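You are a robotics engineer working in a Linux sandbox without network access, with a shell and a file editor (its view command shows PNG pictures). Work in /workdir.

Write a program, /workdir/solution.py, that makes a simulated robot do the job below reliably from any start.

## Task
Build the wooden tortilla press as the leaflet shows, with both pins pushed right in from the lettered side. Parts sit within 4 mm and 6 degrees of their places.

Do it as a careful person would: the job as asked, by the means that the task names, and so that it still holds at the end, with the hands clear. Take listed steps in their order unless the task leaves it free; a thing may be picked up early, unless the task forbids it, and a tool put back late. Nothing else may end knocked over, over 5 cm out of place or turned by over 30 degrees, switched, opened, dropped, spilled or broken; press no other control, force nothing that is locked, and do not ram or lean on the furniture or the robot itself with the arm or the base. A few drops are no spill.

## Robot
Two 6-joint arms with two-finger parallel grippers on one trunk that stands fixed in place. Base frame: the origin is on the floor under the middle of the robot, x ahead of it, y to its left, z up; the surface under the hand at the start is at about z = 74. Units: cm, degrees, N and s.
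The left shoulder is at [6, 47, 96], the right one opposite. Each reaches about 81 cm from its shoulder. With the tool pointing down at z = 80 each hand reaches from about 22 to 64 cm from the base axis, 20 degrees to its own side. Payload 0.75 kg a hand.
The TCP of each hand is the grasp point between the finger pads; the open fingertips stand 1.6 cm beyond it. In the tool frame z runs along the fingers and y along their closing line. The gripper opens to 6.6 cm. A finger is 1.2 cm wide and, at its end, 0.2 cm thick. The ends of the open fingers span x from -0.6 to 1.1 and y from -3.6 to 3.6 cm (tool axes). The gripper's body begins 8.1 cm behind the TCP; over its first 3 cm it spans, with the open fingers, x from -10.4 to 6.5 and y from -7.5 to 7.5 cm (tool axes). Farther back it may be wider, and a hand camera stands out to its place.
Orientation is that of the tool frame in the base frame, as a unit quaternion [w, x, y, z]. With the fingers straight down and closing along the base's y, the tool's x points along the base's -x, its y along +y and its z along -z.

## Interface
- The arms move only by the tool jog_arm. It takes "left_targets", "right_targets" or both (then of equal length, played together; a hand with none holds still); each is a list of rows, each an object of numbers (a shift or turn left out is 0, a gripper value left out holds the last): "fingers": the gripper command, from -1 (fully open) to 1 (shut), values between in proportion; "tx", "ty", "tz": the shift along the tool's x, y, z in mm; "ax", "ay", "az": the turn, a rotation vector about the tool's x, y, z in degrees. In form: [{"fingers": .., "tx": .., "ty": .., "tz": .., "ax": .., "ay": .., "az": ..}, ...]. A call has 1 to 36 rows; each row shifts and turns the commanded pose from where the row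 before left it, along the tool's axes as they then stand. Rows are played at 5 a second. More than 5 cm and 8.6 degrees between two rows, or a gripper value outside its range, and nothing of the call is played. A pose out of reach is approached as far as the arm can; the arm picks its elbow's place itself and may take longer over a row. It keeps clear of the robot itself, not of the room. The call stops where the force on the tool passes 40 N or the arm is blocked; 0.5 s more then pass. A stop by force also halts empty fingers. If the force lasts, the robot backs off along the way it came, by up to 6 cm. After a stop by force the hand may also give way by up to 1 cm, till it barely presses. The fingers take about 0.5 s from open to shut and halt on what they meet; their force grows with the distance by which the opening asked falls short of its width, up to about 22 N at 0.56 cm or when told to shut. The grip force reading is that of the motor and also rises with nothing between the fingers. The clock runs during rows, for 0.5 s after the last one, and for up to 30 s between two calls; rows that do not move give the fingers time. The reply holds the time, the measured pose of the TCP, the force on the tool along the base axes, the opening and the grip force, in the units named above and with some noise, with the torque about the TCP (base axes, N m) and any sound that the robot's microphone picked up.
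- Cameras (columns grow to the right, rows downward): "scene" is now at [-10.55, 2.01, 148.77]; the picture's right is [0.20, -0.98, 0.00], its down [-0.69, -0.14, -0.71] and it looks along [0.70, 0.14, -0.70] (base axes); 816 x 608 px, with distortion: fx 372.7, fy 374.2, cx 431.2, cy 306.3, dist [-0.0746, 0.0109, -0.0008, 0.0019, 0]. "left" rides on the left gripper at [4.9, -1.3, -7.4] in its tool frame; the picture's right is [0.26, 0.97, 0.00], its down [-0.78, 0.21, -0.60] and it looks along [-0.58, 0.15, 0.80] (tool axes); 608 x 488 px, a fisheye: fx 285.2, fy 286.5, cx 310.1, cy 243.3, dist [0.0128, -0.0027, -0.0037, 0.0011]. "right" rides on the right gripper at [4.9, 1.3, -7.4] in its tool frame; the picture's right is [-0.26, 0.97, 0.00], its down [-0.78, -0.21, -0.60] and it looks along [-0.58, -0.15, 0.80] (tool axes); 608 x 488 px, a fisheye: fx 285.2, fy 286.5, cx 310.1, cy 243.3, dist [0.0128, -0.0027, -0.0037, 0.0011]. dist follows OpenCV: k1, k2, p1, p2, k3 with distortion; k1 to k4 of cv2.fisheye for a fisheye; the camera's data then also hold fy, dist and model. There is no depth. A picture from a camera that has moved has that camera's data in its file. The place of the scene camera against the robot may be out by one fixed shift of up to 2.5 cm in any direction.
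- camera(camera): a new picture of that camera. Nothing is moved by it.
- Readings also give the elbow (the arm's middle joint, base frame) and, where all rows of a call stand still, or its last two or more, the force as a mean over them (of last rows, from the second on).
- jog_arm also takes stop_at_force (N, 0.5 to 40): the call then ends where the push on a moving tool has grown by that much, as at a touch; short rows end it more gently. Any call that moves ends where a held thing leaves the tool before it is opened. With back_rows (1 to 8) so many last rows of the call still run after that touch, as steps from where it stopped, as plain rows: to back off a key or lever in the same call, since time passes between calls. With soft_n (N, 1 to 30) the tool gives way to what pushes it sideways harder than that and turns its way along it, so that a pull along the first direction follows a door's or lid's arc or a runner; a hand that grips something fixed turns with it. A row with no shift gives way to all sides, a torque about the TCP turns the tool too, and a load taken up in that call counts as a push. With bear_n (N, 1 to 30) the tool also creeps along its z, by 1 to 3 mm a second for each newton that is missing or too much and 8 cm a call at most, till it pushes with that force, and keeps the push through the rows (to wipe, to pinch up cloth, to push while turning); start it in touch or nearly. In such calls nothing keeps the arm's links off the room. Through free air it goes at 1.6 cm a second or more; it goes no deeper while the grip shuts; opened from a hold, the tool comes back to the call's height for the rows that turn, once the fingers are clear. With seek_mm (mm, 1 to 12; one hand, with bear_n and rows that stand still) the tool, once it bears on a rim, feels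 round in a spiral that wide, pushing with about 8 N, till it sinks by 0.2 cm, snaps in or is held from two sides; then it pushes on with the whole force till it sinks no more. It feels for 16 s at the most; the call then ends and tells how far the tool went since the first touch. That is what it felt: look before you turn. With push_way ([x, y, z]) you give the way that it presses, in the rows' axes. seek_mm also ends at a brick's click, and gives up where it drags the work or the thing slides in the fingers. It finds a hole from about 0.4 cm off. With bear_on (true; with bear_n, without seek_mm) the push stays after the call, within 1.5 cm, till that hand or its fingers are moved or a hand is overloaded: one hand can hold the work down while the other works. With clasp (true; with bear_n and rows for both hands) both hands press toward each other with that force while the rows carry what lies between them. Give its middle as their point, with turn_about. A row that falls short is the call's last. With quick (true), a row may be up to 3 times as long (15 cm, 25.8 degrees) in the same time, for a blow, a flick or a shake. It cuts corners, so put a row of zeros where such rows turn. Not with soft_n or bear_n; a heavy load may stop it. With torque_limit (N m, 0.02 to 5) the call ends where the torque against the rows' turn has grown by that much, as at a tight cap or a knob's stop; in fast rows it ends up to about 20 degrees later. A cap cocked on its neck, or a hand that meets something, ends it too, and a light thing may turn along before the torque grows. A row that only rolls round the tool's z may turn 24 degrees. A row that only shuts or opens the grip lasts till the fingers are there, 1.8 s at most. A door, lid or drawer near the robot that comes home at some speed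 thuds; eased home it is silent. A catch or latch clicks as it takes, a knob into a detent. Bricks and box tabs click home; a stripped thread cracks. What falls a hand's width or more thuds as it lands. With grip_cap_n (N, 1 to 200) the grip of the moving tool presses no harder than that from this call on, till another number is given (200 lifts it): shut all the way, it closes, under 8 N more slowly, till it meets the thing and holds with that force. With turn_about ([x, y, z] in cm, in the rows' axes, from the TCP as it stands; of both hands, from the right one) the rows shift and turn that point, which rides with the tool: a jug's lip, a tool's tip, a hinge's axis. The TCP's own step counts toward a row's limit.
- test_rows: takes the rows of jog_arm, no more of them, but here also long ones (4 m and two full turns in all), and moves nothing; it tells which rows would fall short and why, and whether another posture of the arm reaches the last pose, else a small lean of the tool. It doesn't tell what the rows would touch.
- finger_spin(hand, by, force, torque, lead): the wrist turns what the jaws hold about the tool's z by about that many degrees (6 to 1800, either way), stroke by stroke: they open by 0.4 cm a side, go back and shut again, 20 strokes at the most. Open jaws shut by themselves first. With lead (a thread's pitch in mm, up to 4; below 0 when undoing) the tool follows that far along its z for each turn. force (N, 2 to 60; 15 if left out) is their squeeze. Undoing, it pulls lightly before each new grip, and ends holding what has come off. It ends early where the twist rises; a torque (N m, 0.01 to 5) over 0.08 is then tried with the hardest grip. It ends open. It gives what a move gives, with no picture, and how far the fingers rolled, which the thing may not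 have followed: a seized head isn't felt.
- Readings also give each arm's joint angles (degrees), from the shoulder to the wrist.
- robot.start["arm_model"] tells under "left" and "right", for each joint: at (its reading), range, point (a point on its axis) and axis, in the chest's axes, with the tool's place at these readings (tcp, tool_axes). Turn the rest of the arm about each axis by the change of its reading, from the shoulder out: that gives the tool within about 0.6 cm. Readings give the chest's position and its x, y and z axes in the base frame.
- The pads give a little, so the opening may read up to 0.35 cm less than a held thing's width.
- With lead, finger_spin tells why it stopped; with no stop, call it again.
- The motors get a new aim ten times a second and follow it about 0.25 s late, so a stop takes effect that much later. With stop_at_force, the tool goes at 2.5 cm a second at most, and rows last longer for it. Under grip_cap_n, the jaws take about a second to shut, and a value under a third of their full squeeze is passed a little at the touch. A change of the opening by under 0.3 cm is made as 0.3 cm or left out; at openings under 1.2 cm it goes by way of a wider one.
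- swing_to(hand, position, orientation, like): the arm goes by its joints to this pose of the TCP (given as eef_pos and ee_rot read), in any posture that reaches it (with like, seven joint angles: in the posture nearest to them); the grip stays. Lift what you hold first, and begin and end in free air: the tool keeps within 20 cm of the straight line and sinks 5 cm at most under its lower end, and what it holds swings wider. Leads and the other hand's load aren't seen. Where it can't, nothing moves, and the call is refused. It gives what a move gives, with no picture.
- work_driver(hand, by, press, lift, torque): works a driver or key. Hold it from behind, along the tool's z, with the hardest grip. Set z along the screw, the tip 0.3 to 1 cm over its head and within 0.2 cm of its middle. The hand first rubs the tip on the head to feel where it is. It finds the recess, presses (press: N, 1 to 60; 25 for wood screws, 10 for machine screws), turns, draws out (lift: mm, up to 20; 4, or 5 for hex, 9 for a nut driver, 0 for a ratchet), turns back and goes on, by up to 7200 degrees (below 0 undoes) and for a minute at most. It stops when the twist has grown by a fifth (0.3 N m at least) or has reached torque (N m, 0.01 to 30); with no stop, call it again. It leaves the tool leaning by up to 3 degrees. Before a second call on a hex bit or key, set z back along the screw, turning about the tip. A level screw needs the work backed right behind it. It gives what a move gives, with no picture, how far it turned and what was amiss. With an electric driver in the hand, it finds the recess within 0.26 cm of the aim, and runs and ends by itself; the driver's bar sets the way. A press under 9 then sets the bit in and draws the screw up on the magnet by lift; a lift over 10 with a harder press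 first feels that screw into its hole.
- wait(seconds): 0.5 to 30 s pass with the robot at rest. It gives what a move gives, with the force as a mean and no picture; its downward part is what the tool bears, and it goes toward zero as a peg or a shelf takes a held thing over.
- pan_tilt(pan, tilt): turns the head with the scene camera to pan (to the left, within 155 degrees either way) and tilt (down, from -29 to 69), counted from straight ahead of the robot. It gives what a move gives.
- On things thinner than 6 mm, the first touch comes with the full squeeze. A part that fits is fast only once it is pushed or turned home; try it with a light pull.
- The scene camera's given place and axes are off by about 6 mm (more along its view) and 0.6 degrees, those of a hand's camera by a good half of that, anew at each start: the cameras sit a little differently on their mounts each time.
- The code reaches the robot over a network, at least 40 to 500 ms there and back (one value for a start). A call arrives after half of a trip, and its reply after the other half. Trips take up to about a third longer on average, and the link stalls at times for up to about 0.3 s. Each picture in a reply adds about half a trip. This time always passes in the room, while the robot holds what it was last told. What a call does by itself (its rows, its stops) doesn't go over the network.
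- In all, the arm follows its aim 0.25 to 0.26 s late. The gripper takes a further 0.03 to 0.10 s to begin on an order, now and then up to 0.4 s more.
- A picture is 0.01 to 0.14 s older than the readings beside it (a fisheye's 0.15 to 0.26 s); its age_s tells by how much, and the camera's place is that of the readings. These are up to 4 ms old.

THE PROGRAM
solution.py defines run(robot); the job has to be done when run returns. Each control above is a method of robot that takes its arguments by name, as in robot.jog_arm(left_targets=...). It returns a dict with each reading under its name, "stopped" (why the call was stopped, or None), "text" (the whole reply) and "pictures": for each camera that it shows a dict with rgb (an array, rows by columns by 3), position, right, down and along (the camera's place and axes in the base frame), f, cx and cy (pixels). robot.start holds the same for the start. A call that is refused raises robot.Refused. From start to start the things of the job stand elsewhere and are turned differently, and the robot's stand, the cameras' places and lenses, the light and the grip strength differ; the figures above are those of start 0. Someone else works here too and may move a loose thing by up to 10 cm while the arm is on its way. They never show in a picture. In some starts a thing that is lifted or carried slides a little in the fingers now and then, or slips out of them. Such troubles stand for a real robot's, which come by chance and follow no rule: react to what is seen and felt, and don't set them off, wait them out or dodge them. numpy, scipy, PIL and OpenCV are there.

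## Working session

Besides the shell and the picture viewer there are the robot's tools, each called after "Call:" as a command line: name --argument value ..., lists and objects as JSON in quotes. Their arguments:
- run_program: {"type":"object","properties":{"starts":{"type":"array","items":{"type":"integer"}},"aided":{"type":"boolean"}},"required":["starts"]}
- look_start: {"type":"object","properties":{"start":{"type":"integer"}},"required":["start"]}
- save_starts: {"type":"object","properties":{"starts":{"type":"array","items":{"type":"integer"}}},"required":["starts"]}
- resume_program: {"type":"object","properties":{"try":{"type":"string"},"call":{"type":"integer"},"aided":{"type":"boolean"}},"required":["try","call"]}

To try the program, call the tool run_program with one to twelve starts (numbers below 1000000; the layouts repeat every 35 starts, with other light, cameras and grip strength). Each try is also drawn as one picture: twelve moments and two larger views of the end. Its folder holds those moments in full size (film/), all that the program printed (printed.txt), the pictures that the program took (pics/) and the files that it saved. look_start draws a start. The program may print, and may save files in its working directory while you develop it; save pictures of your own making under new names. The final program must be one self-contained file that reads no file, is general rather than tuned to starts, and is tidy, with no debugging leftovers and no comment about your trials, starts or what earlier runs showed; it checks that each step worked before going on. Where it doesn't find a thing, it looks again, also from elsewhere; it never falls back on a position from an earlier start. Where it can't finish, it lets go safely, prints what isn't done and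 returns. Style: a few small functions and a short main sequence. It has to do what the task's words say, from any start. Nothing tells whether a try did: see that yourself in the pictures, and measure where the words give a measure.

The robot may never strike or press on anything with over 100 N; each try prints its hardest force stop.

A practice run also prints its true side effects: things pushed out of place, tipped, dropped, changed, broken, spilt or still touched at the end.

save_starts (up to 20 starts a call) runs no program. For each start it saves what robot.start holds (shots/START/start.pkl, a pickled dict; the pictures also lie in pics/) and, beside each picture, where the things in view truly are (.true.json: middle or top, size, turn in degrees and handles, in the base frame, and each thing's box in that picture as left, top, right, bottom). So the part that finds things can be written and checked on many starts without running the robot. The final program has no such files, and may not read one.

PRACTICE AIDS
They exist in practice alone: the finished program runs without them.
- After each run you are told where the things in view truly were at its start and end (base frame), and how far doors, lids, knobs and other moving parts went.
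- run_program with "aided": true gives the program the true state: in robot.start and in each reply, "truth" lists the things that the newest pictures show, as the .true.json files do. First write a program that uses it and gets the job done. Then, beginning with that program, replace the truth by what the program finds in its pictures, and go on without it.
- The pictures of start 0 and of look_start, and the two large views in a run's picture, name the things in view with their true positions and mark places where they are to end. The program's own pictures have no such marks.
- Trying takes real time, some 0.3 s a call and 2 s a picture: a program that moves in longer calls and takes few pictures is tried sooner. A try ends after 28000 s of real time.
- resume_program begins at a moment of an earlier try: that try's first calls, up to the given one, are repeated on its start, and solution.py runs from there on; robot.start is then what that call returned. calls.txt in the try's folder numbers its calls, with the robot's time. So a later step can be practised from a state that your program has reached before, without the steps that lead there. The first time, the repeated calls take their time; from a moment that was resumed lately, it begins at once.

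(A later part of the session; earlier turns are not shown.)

```bash
cd /workdir; cat src/f_plan.py src/g_job.py dbg.py build.py sl.py
```

```text
# ---------------------------------------------------------------- choosing a hand and a grasp

def grasps(centre, yaws):
    """Tool poses on a thing that put the pads at the centre: every yaw with every lean."""
    yaw, lean = grid(yaws, np.arange(-50, 51, 5)).T
    return pose(centre) @ about("z", yaw) @ about("y", lean) @ DOWN @ pose((-0.4, 0, 0))


GRASPS = {
    "short post": grasps((0, 0, 6.2), [0, 90, 180, 270]),
    "tall post": grasps((0, 0, 9.0), [0, 90, 180, 270]),
    "plate": grasps((-0.7, 0, 4.3), [0, 180]),
    "lever": grasps((1.9, 0, 2.0), [0, 180]),
    "pin": grasps((-1.4, 0, 0.7), [0, 180]),
}


def width_in(grasp, thing):
    """How wide a thing is between the fingers."""
    if thing.kind.endswith("post"):
        return 2.2 if abs(grasp[1, 1]) > 0.7 else 3.2
    return 2.2 if thing.kind == "pin" else 3.9


class Seat:
    """A place in the press: the part's poses in the base's frame, and the way out of it."""

    def __init__(self, name, kind, at, turns, out):
        self.name, self.kind, self.out, self.part = name, kind, np.array(out, float), None
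        self.poses = pose(at) @ turns

    def short_of(self, distance):
        return pose(unit(self.out) * distance)


def seats():
    posts = [Seat(f"{kind} {n}", kind, (9.8 * end, y, 1.2), about("z", [0, 180]), (5.0 * end, 0, 0.15))
             for kind, end in (("short post", -1), ("tall post", 1)) for n, y in ((1, 3.15), (2, -3.15))]
    pins = [Seat(f"pin {n}", "pin", (x, -4.25, z), about("z", 90) @ about("x", np.arange(-50, 51, 10)), (0, -10, 0))
            for n, x, z in ((1, -9.8, 6.5), (2, 9.8, 9.3))]
    plate = Seat("plate", "plate", (0, 0, 2.8), about("z", [0]), (0, 0, 9.5))
    lever = Seat("lever", "lever", (-1.55, 0, 8.0), about("z", [0]), (0, 0, 4.3))
    return posts + [plate, pins[0], lever, pins[1]]


def effort(arm, poses, opening, reliefs):
    """The cost of putting the tool at these poses; infinite where it can't be done."""
    cost = strain(arm.joints(poses)) + 3 * (1 + poses[..., 2, 2]) ** 2 + 0.5 * (1 + poses[..., 2, 2])
    ok = np.isfinite(cost)
    tight, wide = (relief.gap(poses[ok], hand_points(opening)) for relief in reliefs)
    cost[ok] += np.where(tight < 0.1, np.inf, 0.5 * (wide < 0.1))
    return cost


def poor_view(seat, tools):
    """A cost for tool poses (base's frame) from which the camera doesn't look along the way in."""
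    toward = np.array([1.0, 0, 0]) if seat.out[2] > 1 else unit(seat.out)
    toward = -toward if seat.kind == "lever" else toward
    side = np.cross(tools[..., :3, 1], (0, 0, -1))
    return 1.0 * (1 - unit(side) @ toward)


def choose(world, seat):
    """The cheapest arm, part, grasp and goal for a seat."""
    best = (np.inf,)
    for thing in world.loose(seat.kind):
        reliefs = [world.relief(margin, thing) for margin in (0.25, 1.5)]
        G = GRASPS[thing.kind]
        width = width_in(G[0], thing)
        for arm in world.arms:
            pick = sum(effort(arm, thing.pose() @ G @ pose((0, 0, z)), width + 1.6, reliefs) for z in (0, -4))
            tools = seat.poses[:, None] @ G
            place = sum(effort(arm, world.base.pose() @ shift @ tools, width + 0.8, reliefs) for shift in (np.eye(4), pose(seat.out)))
            cost = pick + place + poor_view(seat, tools)
            dbg.log('      opt', arm.name, thing.pose()[:3, 3], pick.min(), place.min(), cost.min())  #D
            goal, grasp = np.unravel_index(cost.argmin(), cost.shape)
            if cost.min() < best[0]:
                best = cost.min(), arm, thing, G[grasp], seat.poses[goal]
    dbg.log("choose", seat.name, best[0], *([best[1].name, best[2].pose()[:3, 3], six(best[3] @ DOWN), six(best[4])] if best[1:] else []))  #D
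    return best[1:]


# ---------------------------------------------------------------- handling

def see(view, thing, enough=0.7):
    """Measures a thing, searching wider if it isn't where it is expected."""
    for shift, turn in (0.1, 0.4), (1, 4):
        thing.loosen(lying(shift, turn))
        if view.measure(thing, enough):
            return
    raise Trouble(f"the {thing.kind} is not where it was")


def see_held(view, arm):
    for doubt in (0.05, 0.02, 0.05, 0.2, 0.6, 0.2), (0.5, 0.1, 0.5, 2, 8, 2):
        arm.load.loosen(doubt)
        if view.measure(arm.load):
            return
    raise Trouble(f"the {arm.load.kind} is not in the hand")


def get_bearings(world):
    """Each hand looks at the base from two sides, which tells its arm's errors."""
    for arm in world.arms:
        for yaw, back in (-50, 13), (-120, 9):
            turn = about("z", yaw * arm.side)
            arm.travel(pose(world.base.pose()[:3, 3] + (-3, 5 * arm.side, 21)) @ turn @ pose((-back + 5, 0, 0)) @ about("y", -15) @ DOWN)
            view = arm.look()
            see(view, world.base)
            for thing in world.known():
                if thing.kind not in ("base", "leaflet") and view.share_seen(thing) > 0.8:
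                    view.measure(thing)
        arm.park()


def pick(arm, thing, grasp):
    width = width_in(grasp, thing)
    arm.grip(OPEN)
    arm.travel(thing.pose() @ grasp @ pose((0, 0, -5.5)))
    see(arm.look(), thing)
    arm.slide(thing.pose() @ grasp @ pose((0, 0, -3)))
    see(arm.look(), thing)
    arm.grip(width + 2)
    arm.reach(thing.pose() @ grasp, 0.15)
    arm.grip(0)
    dbg.log("gripped", arm.opening, width)  #D
    if not width - 0.5 < arm.opening < width + 0.3:
        raise Trouble(f"the fingers missed the {thing.kind}")
    thing.settle(arm.pose() @ inv(grasp), (0.2, 0.1, 0.2, 1, 2, 1), arm, (0, 0, 0))
    arm.load = thing


def carry_to(arm, T):
    """The tool pose that puts the held thing at T."""
    return T @ inv(arm.load.pose()) @ arm.pose()


def check_both(arm):
    view = arm.look()
    see_held(view, arm)
    see(view, arm.world.base, 0.6)
    return view


def let_go(arm, carrier):
    thing, arm.load = arm.load, None
    thing.settle(thing.pose(), (0.15, 0.15, 0.1, 1.5, 1.5, 1.5), carrier)
    arm.grip(min(arm.opening + 1.2, OPEN))
    arm.slide(arm.pose() @ pose((0, 0, -4)), 1.5)


def insert(arm, seat, goal):
    base, thing = arm.world.base, arm.load

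    def at(distance, lift=0.0):
        return carry_to(arm, base.pose() @ pose(unit(seat.out) * distance + (0, 0, lift)) @ goal)

    def report(tag):
        check_both(arm)
        dbg.log("  ", tag, six(inv(base.pose()) @ thing.pose() @ inv(goal) @ pose(goal[:3, 3])) - np.r_[goal[:3, 3], 0, 0, 0])

    arm.travel(at(norm(seat.out) + 0.5))
    report("out")
    point = (inv(arm.pose()) @ thing.pose())[:3, 3]
    stations = {"short post": (4.2, 2.8, -0.1), "tall post": (4.2, 2.8, -0.1), "plate": (9, 6.3, 3, -0.1),
                "lever": (3.8, 2, -0.1), "pin": (9.4, 7.5, 5, 2.5, -0.1)}[seat.kind]
    lift = 0.1 if seat.kind.endswith("post") else 0
    arm.reach(at(stations[0], lift), 0.07, point)
    report("before")
    arm.reach(at(stations[0], lift), 0.07, point)
    for distance in stations[1:]:
        arm.slide(at(distance, lift), 0.5, False)
        report(distance)
    let_go(arm, base)
    view = arm.look()
    see(view, base, 0.6)
    view.measure(thing)
    dbg.log("   end", six(inv(base.pose()) @ thing.pose() @ inv(goal) @ pose(goal[:3, 3])) - np.r_[goal[:3, 3], 0, 0, 0])


def run(robot):
    dbg.start(robot)  #D
    world = World(robot)
    world.survey()
    get_bearings(world)
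    for seat in seats():
        choice = choose(world, seat)
        if not choice:
            continue
        arm, thing, grasp, goal = choice
        for other in world.arms:
            if other is not arm:
                other.park()
        try:
            pick(arm, thing, grasp)
            arm.slide(pose((0, 0, 3)) @ arm.pose(), 1.5)
            see_held(arm.look(), arm)
            insert(arm, seat, goal)
        except Trouble as trouble:
            print("trouble:", trouble)
            break
    dbg.finish(world)  #D
import numpy as np,cv2,pickle,os,sys,time
np.set_printoptions(precision=2,suppress=True,linewidth=200)
S=None; N=[0]; T0=time.time(); TRUTH=[]; NOW=[0.]; SAVE=True; REC=[]
def log(*a):
    with open('log.txt','a') as f: print('%6.1f'%NOW[0],*[('%.2f'%x if isinstance(x,(float,np.floating)) else x) for x in a],file=f)
def start(robot):
    global S
    S=type('S',(),sys._getframe(1).f_globals); os.makedirs('d',exist_ok=True)
def truth(r):
    global TRUTH
    TRUTH=r.get('truth') or []; return r
def true_pose(t):
    n=t['name']; x,y,z=t['centre']; T=S.on_table(x,y,t['yaw'])
    for k in('base','short','tall','plate','lever','leaflet','pin rest'):
        if k in n:
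            T[2,3]=z-t['size'][2]/2
            if k=='plate': T=T@S.pose((1.7,0,0))
            if k=='leaflet': T=T@S.about('z',90)@S.pose((-9.65,0,0))
            return k+' post'*(k in('short','tall')),T
    if n=='wooden pin': T=T@S.about('z',90)@S.pose((-3.35,0,0)); T[2,3]=z; return 'pin',T
    return None,None
def seed(world,r,lying):
    for t in r['truth']:
        k,T=true_pose(t); free=[x for x in world.things if x.kind==k and x.anchor is None]
        if free: free[0].settle(T,lying(0.5,2))
def flush():
    if REC:
        v=REC.pop(); im=v.im
        if im.shape[1]==2*608: im=np.ascontiguousarray(im[::-1,::-1])
        for i,t in enumerate(v.notes): cv2.putText(im,t,(5,25+25*i),0,0.8,(0,255,255),2)
        cv2.imwrite('d/%03d.jpg'%v.n,im,[1,88])
def view(v):
    flush(); v.n=N[0]; N[0]+=1; v.notes=['%d t=%.0f'%(v.n,NOW[0])]; REC.append(v)
    v.im=cv2.resize((255*(v.picture.data['rgb'][...,::-1]/255.)**0.7).astype(np.uint8),None,fx=2,fy=2,interpolation=cv2.INTER_CUBIC)
def dots(v,shape,T,others,col):
    for p in (v.picture.outline(shape,T,others)[0]+.5)*2-.5: cv2.circle(v.im,(int(p[0]*8),int(p[1]*8)),9,col,-1,cv2.LINE_AA,3)
def fitted(v,thing,T,error,cov,score,enough):
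    o=v.others(thing); dots(v,thing.shape,T@S.pose6(error),o,(0,255,0) if score>=enough else (0,0,255))
    if score<enough: dots(v,thing.shape,T,o,(255,128,0))
    v.notes.append('%s %.2f'%(thing.kind,score))
    log('      pic',v.n,thing.kind,score,'n',len(v.picture.outline(thing.shape,T,o)[0]),'e',error,'sd',np.sqrt(np.diag(cov)))
    if SAVE: pickle.dump(dict(data=v.picture.data,table=v.picture.table_colour,kind=thing.kind,T=T,error=error,score=score,prior=sys._getframe(1).f_locals.get('prior'),
        others=[(next((k for k,s in S.SHAPES.items() if s is sh),None) or sh.corners[0][1]*-2,U) for sh,U in o]),open('d/%03d_%d.pkl'%(v.n,len(v.notes)-1),'wb')) if score<0.8 else None
    flush(); REC.append(v)
def moved(arm,r):
    NOW[0]=r['time']
    if r['stopped']: log('STOPPED',r['stopped'],r[arm.name+'_contact_force'])
    s=[l for l in r['text'].split('\n') if any(w in l for w in('sound','thud','click','heard','microphone'))]
    if s: log('SOUND',s)
    arm.force=np.array(r[arm.name+'_contact_force'])
def finish(world):
    flush()
    for a in world.arms: log(a.name,'offsets',world.belief.x[a.offsets],np.sqrt(np.diag(world.belief.P))[a.offsets],'bias',a.bias.ravel())
    log('real s',time.time()-T0)
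import glob,re,sys
s=''.join(open(f).read() for f in sorted(glob.glob('/workdir/src/[a-z]_*.py')))
if 'final' in sys.argv:
    s=''.join(l for l in s.splitlines(True) if not l.rstrip().endswith('#D'))
    s=re.sub(r'dbg\.truth\((.*?\))\)',r'\1',s)
    assert 'dbg' not in s
else:
    s=s.replace('import cv2\n','import sys; sys.path.insert(0,"/workdir"); import dbg\nimport cv2\n',1)
open('/workdir/solution.py','w').write(s); print(len(s.splitlines()),'lines')
import sys,re
# short log: drops good fits and merges reach lines
f=sys.argv[1]; t0=float(sys.argv[2]) if len(sys.argv)>2 else 0; t1=float(sys.argv[3]) if len(sys.argv)>3 else 1e9
out=[]
for l in open(f+'/log.txt'):
    l=l.rstrip(); w=l.split()
    try:
        if not t0<=float(w[0])<=t1: continue
    except: pass
    if w[1]=='opt' or w[1]=='mount' or 'offsets' in l: continue
    if w[1]=='pic':
        sc=float(re.search(r' (-?\d+\.\d\d) n ',l).group(1))
        if sc>=0.72 and 'all' not in sys.argv: continue
        l=l.split(' sd ')[0]
    if w[1]=='reach' and out and 'reach' in out[-1]: out[-1]+=' '+w[2]; continue
    out.append(re.sub(r' +',' ',l)[:190])
print('\n'.join(out))
```

View /workdir/start0/pics/000_scene.png

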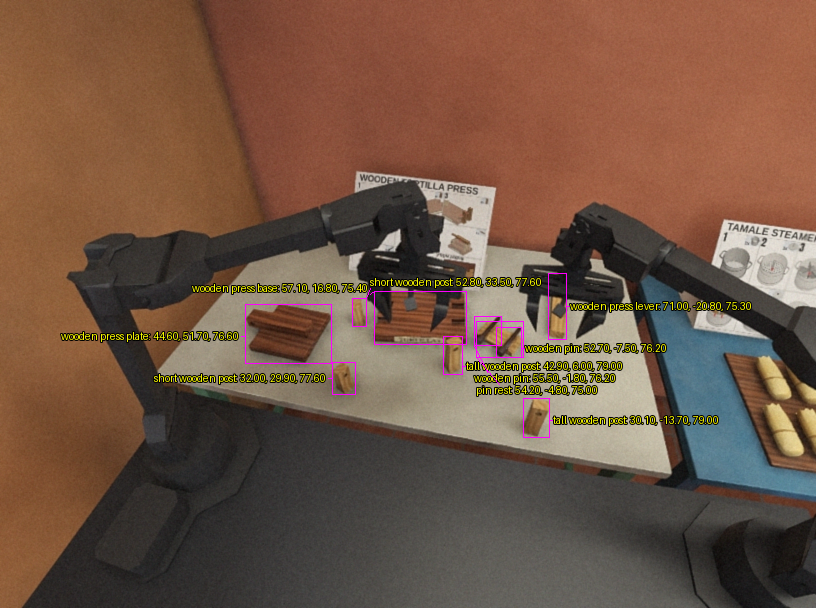

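```bash
cd /workdir; ls runs; ls runs/010_start29; ls runs/010_start29/d | wc -l; python3 sl.py runs/010_start29; cat t16.py top.py lib0.py mont.py
```

```text
002_start1
004_start0
005_start4
006_start4
007_start12
007_start4
007_start5
008_start1
008_start12
008_start13
008_start16
008_start17
008_start2
008_start20
008_start29
008_start3
008_start5
008_start7
008_start9
009_start1
009_start12
010_start1
010_start29
010_start32
010_start5
calls.txt
d
film
film.png
log.txt
pics
printed.txt
solution.py
59
 0.0 left mount 0.92 [ 0.13 -0.13 -0.63 -0.05 -0. 0.05]
 0.0 right mount 0.90 [ 0.14 0.01 0.3 0.05 0.01 -0.05]
 42.3 choose short post 1 2.39 left [31.12 27.55 73.95] [ -0. -0.33 5.97 27.41 27.41 -86.94] [-9.8 3.15 1.2 0. 0. 0. ]
 52.9 reach 0.07
 54.5 gripped 3.12 3.20
 65.5 out [-5.53 -0.63 -0.52 -1.17 -0.37 -0.26]
 67.6 reach 0.55 0.38 0.13 0.09 0.07
 71.5 before [-4.15 0. 0.26 0.11 -0.02 -0.12]
 72.7 reach 0.10 0.21 0.09 0.13 0.18
 79.1 2.80 [-3.07 0.1 -0.03 -0.05 0.09 -0.02]
 83.1 -0.10 [-0.31 0.19 -0. 0.74 0.28 0.02]
 87.1 end [-0.25 0.07 -0.07 0.36 0.18 -0.23]
 87.1 choose short post 2 1.31 left [38.68 12.18 73.94] [ 0.36 0. 6.37 0. -25. 0. ] [-9.8 -3.15 1.2 0. 0. 0. ]
 98.9 reach 0.06
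 100.1 gripped 2.16 2.20
 105.3 out [-5.39 -0.12 0.14 0.52 0.36 -0.01]
 107.1 reach 0.02
 107.1 before [-4.2 -0.03 0.24 0.08 -0.03 -0.29]
 108.3 reach 0.03
 110.1 2.80 [-2.85 0.01 0.08 0.09 0.11 -0.31]
 113.5 -0.10 [-0.16 0.06 0.04 -0.36 0.33 -0.27]
 117.4 end [-0.28 -0.11 0.04 -0.91 0.63 -0.74]
 117.4 choose tall post 1 0.00 right [ 34.73 -35.92 73.96] [ 0.4 0. 9. 0. -0. 0. ] [ 9.8 3.15 1.2 0. 0. 180. ]
 134.4 reach 0.12
 135.6 gripped 2.16 2.20
 142.0 out [ 5.36 -0.02 0.15 -0.09 0.35 -0.27]
 143.6 reach 0.14 0.06
 144.6 before [ 4.17 -0.04 0.2 -0.04 -0. 0.02]
 145.8 reach 0.06
 147.6 2.80 [ 2.98 0.01 0.04 -0.05 -0.05 0.05]
 150.8 -0.10 [-0. 0.01 -0.01 -0.29 -0.04 0.09]
 154.0 end [ 0.06 -0.05 -0.01 -0.11 -0.42 -0.25]
 154.0 choose tall post 2 0.00 right [32.55 -5.59 73.96] [ 0.4 0. 9. 0. -0. 0. ] [ 9.8 -3.15 1.2 0. 0. 180. ]
 164.0 reach 0.05
 165.2 gripped 2.16 2.20
 171.4 out [ 5.46 0.06 0.2 0.03 0.25 -0.54]
 173.0 reach 0.09 0.18 0.08 0.09 0.08
 177.0 before [ 4.19 -0.07 0.27 -0.22 -0.25 -0.23]
 178.4 reach 0.06
 180.0 2.80 [ 2.89 -0.01 0.17 -0.2 -0.12 -0.42]
 182.8 -0.10 [-0.04 0.04 0.02 -0.04 0.15 -0.4 ]
 187.1 end [-0.15 0.04 0.03 0.16 -0.51 0.3 ]
 187.1 choose plate inf
 187.1 choose pin 1 1.16 right [ 42.57 -30.55 76.2 ] [-1. 0. 0.73 0. -5. 0. ] [-9.8 -4.25 6.5 15.69 15.69 89. ]
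 197.9 reach 0.16 0.09
 200.1 gripped 2.06 2.20
 201.8 pic 38 pin 0.70 n 60 e [ 0.04 -0.07 -0.02 -0.07 2.23 -0.19]
 207.9 out [ 0.04 -10.81 0.05 -0.6 -0.16 0.06]
 209.5 reach 0.11 0.05
 210.5 pic 40 base 0.65 n 57 e [-0.11 -0.01 -0.06 -0.14 0.1 0.13]
 210.5 before [-0.02 -9.41 -0.02 -0.01 0.2 0.12]
 211.7 reach 0.04
 213.8 7.50 [-0.16 -8.46 -0.08 -0.11 -0.29 0.3 ]
 216.8 5 [-0.32 -6.55 0.15 -0.01 -0.49 0.15]
 220.1 pic 43 pin 0.61 n 57 e [-0.03 -0.02 0.02 0.09 -0.42 -0.13]
 220.1 pic 43 pin 0.64 n 57 e [-0.25 0.05 0.38 0.23 4.35 -0.88]
 220.1 real s 417.88
import solution as S, dbg, lib0, numpy as np, os, time, pickle, kin
os.makedirs('tmp/d',exist_ok=True)
class Fake:
    def __init__(s,n):
        s.start=lib0.start(n); s.n=n; s.T={h:S.forward(k,np.array(s.start[h+'_joint angles'])[[0,1,3,4,5,6]]*[-k,1,1,-k,1,-k]+[0,S.BEND,-S.BEND,0,0,0]) for h,k in(('left',1),('right',-1))}; s.rows=0; s.tr=lib0.truth(n)
    def reply(s):
        r=dict(stopped=None,time=s.rows/5,text='')
        for h,k in(('left',1),('right',-1)):
            q=(S.backward(k,s.T[h])-[0,S.BEND,-S.BEND,0,0,0])*[-k,1,1,-k,1,-k]
            r.update({h+'_joint angles':np.insert(q,2,0),h+'_eef_pos':s.T[h][:3,3],h+'_gripper_width':6.6,h+'_contact_force':[0,0,0]})
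        return r
    def jog_arm(s,**k):
        (n,rows),=k.items(); h=n[:-8]
        for r in rows:
            v=np.array([r.get(a,0) for a in('tx','ty','tz','ax','ay','az')])/(10,10,10,1,1,1); assert np.linalg.norm(v[:3])<5 and np.linalg.norm(v[3:])<8.6
            s.T[h]=s.T[h]@S.pose6(v); s.rows+=1
        return s.reply()
    def swing_to(s,hand,position,orientation): return s.reply()
    def camera(s,camera): return dict(truth=s.tr)
if __name__=='__main__':
  dbg.S=S
  for n in(1,5,9,12,16,29,14,32,19,3):
    f=Fake(n); os.chdir('tmp'); open('log.txt','w'); t=time.time(); w=S.World(f); w.survey(); print(n,time.time()-t,f.rows,w.arms[0].pose()[:3,3])
    for seat in S.seats():
        c=S.choose(w,seat)
        if c: c[1].settle(w.base.pose()@c[3],np.zeros(6),w.base)
    print(time.time()-t); print(open('log.txt').read()); os.chdir('..')
from lib0 import *
import sys
def rect(c,yaw,sx,sy):
    a=np.radians(yaw);R=np.array([[np.cos(a),-np.sin(a)],[np.sin(a),np.cos(a)]])
    return np.array([[-sx,-sy],[sx,-sy],[sx,sy],[-sx,sy]])/2@R.T+c[:2]
def drawlay(th,title,k=3.4):
    im=np.full((int(80*k),int(130*k),3),255,np.uint8)
    f=lambda P:np.round(np.c_[(68-P[:,1])*k,(95-P[:,0])*k]).astype(np.int32)
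    for s in(1,-1):
        c=f(np.array([[6,47*s]]))[0]; cv2.circle(im,tuple(map(int,c)),int(58.5*k),(200,200,200),1); cv2.circle(im,tuple(map(int,c)),int(70*k),(230,230,230),1)
    for t in th:
        n=t['name']; c=np.array(t['centre'])
        col=(0,0,160) if 'base' in n else (0,140,255) if 'plate' in n else (255,0,0) if 'short' in n else (0,160,0) if 'tall' in n else (200,0,200) if 'lever' in n else (0,0,0)
        P=rect(c,t['yaw'],*t['size'][:2]); cv2.polylines(im,[f(P)],True,col,1,cv2.LINE_AA)
        if 'base' in n:
            cv2.polylines(im,[f(P[:2])],False,col,3); cv2.polylines(im,[f(P[[0,3]])],False,(255,0,0),2)
        if 'lever' in n: cv2.polylines(im,[f(P[[1,2]])],False,col,3)
        if 'plate' in n: cv2.polylines(im,[f(P[[0,3]])],False,col,3)
    cv2.putText(im,title,(4,16),0,.55,(0,0,0),2); cv2.rectangle(im,(0,0),(im.shape[1]-1,im.shape[0]-1),(0,0,0))
    return im
if __name__=='__main__':
    from mont import mont
    mont([drawlay(truth(s),str(s)) for s in range(20)],'v/a.png',1,4,False)
    mont([drawlay(truth(s),str(s)) for s in range(20,35)],'v/b.png',1,4,False)
    for t in truth(0): print(t)
import json,pickle,numpy as np,cv2
def truth(s):
    th={}
    for c in ['scene','left','right']:
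        for t in json.load(open(f'shots/{s}/pics/000_{c}.true.json'))['things']:
            th[(t['name'],tuple(t['centre']))]=t
    return list(th.values())
def start(s): return pickle.load(open(f'shots/{s}/start.pkl','rb'))
def proj(pic,P):
    R=np.array([pic['right'],pic['down'],pic['along']]); Q=(np.asarray(P,float)-pic['position'])@R.T
    d=pic['dist']
    if pic['model']=='fisheye':
        r=np.hypot(Q[...,0],Q[...,1])+1e-9; t=np.arctan2(r,Q[...,2]); t2=t*t
        k=t*(1+t2*(d[0]+t2*(d[1]+t2*(d[2]+t2*d[3]))))/r
        return np.stack([Q[...,0]*k*pic['f']+pic['cx'],Q[...,1]*k*pic['fy']+pic['cy']],-1)
    x=Q[...,0]/Q[...,2];y=Q[...,1]/Q[...,2];r2=x*x+y*y;k=1+r2*(d[0]+r2*(d[1]+r2*d[4]))
    return np.stack([(x*k+2*d[2]*x*y+d[3]*(r2+2*x*x))*pic['f']+pic['cx'],(y*k+d[2]*(r2+2*y*y)+2*d[3]*x*y)*pic['fy']+pic['cy']],-1)
def topview(pic,z=74,k=2.0):
    X,Y=np.meshgrid(np.arange(105,5,-1/k),np.arange(80,-70,-1/k),indexing='ij')
    uv=proj(pic,np.stack([X,Y,0*X+z],-1)).astype(np.float32)
    return cv2.remap(np.ascontiguousarray(pic['rgb'][...,::-1]),uv[...,0],uv[...,1],cv2.INTER_LINEAR)
import sys,cv2,numpy as np
def mont(files,out,scale=1.0,cols=2,rot=True):
    ims=[]
    for f in files:
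        im=cv2.imread(f) if isinstance(f,str) else f
        if rot and im.shape[1]==608: im=im[::-1,::-1]
        im=cv2.resize(im,None,fx=scale,fy=scale,interpolation=cv2.INTER_CUBIC)
        if isinstance(f,str): cv2.putText(im,f.split('/')[-1],(5,18),0,0.6,(0,255,255),1)
        ims.append(im)
    h=max(i.shape[0] for i in ims); w=max(i.shape[1] for i in ims)
    rows=(len(ims)+cols-1)//cols
    M=np.zeros((rows*h,cols*w,3),np.uint8)
    for k,i in enumerate(ims): M[k//cols*h:k//cols*h+i.shape[0],k%cols*w:k%cols*w+i.shape[1]]=i
    cv2.imwrite(out,M)
if __name__=='__main__':
    mont(sys.argv[4:],sys.argv[1],float(sys.argv[2]),int(sys.argv[3]))
```

```bash
cd /workdir; python3 top.py | head -20; python3 mont.py v/m.png 0.55 2 runs/010_start29/d/038.jpg runs/010_start29/d/040.jpg runs/010_start29/d/041.jpg runs/010_start29/d/043.jpg
```

```text
{'name': 'wooden press base', 'centre': [57.1, 16.8, 75.4], 'size': [24.0, 17.0, 2.8], 'yaw': -81.0, 'tilt': 0, 'foot_top_z': [74.0, 76.8], 'box': [458, 111, 584, 205]}
{'name': 'short wooden post', 'centre': [52.8, 33.5, 77.6], 'size': [3.2, 3.2, 7.3], 'yaw': -166.0, 'tilt': 0, 'foot_top_z': [74.0, 81.3], 'box': [575, 148, 616, 194]}
{'name': 'short wooden post', 'centre': [32.0, 29.9, 77.6], 'size': [3.2, 3.2, 7.3], 'yaw': 157.0, 'tilt': 0, 'foot_top_z': [74.0, 81.3], 'box': [549, 15, 608, 80]}
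{'name': 'tall wooden post', 'centre': [42.9, 6.0, 79.0], 'size': [3.2, 3.2, 10.1], 'yaw': -49.0, 'tilt': 0, 'foot_top_z': [74.0, 84.1], 'box': [445, 116, 513, 176]}
{'name': 'tall wooden post', 'centre': [30.1, -13.7, 79.0], 'size': [3.2, 3.2, 10.1], 'yaw': -94.0, 'tilt': 0, 'foot_top_z': [74.0, 84.1], 'box': [269, 62, 312, 101]}
{'name': 'wooden press plate', 'centre': [44.6, 51.7, 76.6], 'size': [19.4, 16.0, 5.2], 'yaw': -92.0, 'tilt': 0, 'foot_top_z': [74.0, 79.2], 'box': [592, 87, 630, 165]}
{'name': 'wooden press lever', 'centre': [71.0, -20.8, 75.3], 'size': [25.9, 3.9, 2.6], 'yaw': 176.0, 'tilt': 0, 'foot_top_z': [74.0, 76.6], 'box': [309, 255, 352, 348]}
{'name': 'wooden pin', 'centre': [55.5, -1.8, 76.2], 'size': [2.2, 2.2, 11.3], 'yaw': -116.0, 'tilt': 90, 'foot_top_z': [74.9, 77.5], 'box': [411, 232, 422, 254]}
{'name': 'wooden pin', 'centre': [52.7, -7.5, 76.2], 'size': [2.2, 2.2, 11.3], 'yaw': -116.0, 'tilt': 90, 'foot_top_z': [74.9, 77.5], 'box': [374, 182, 402, 251]}
{'name': 'pin rest', 'centre': [54.2, -4.8, 75.0], 'size': [11.0, 6.0, 2.1], 'yaw': -116.0, 'tilt': 0, 'foot_top_z': [74.0, 76.1], 'box': [365, 194, 418, 240]}
```

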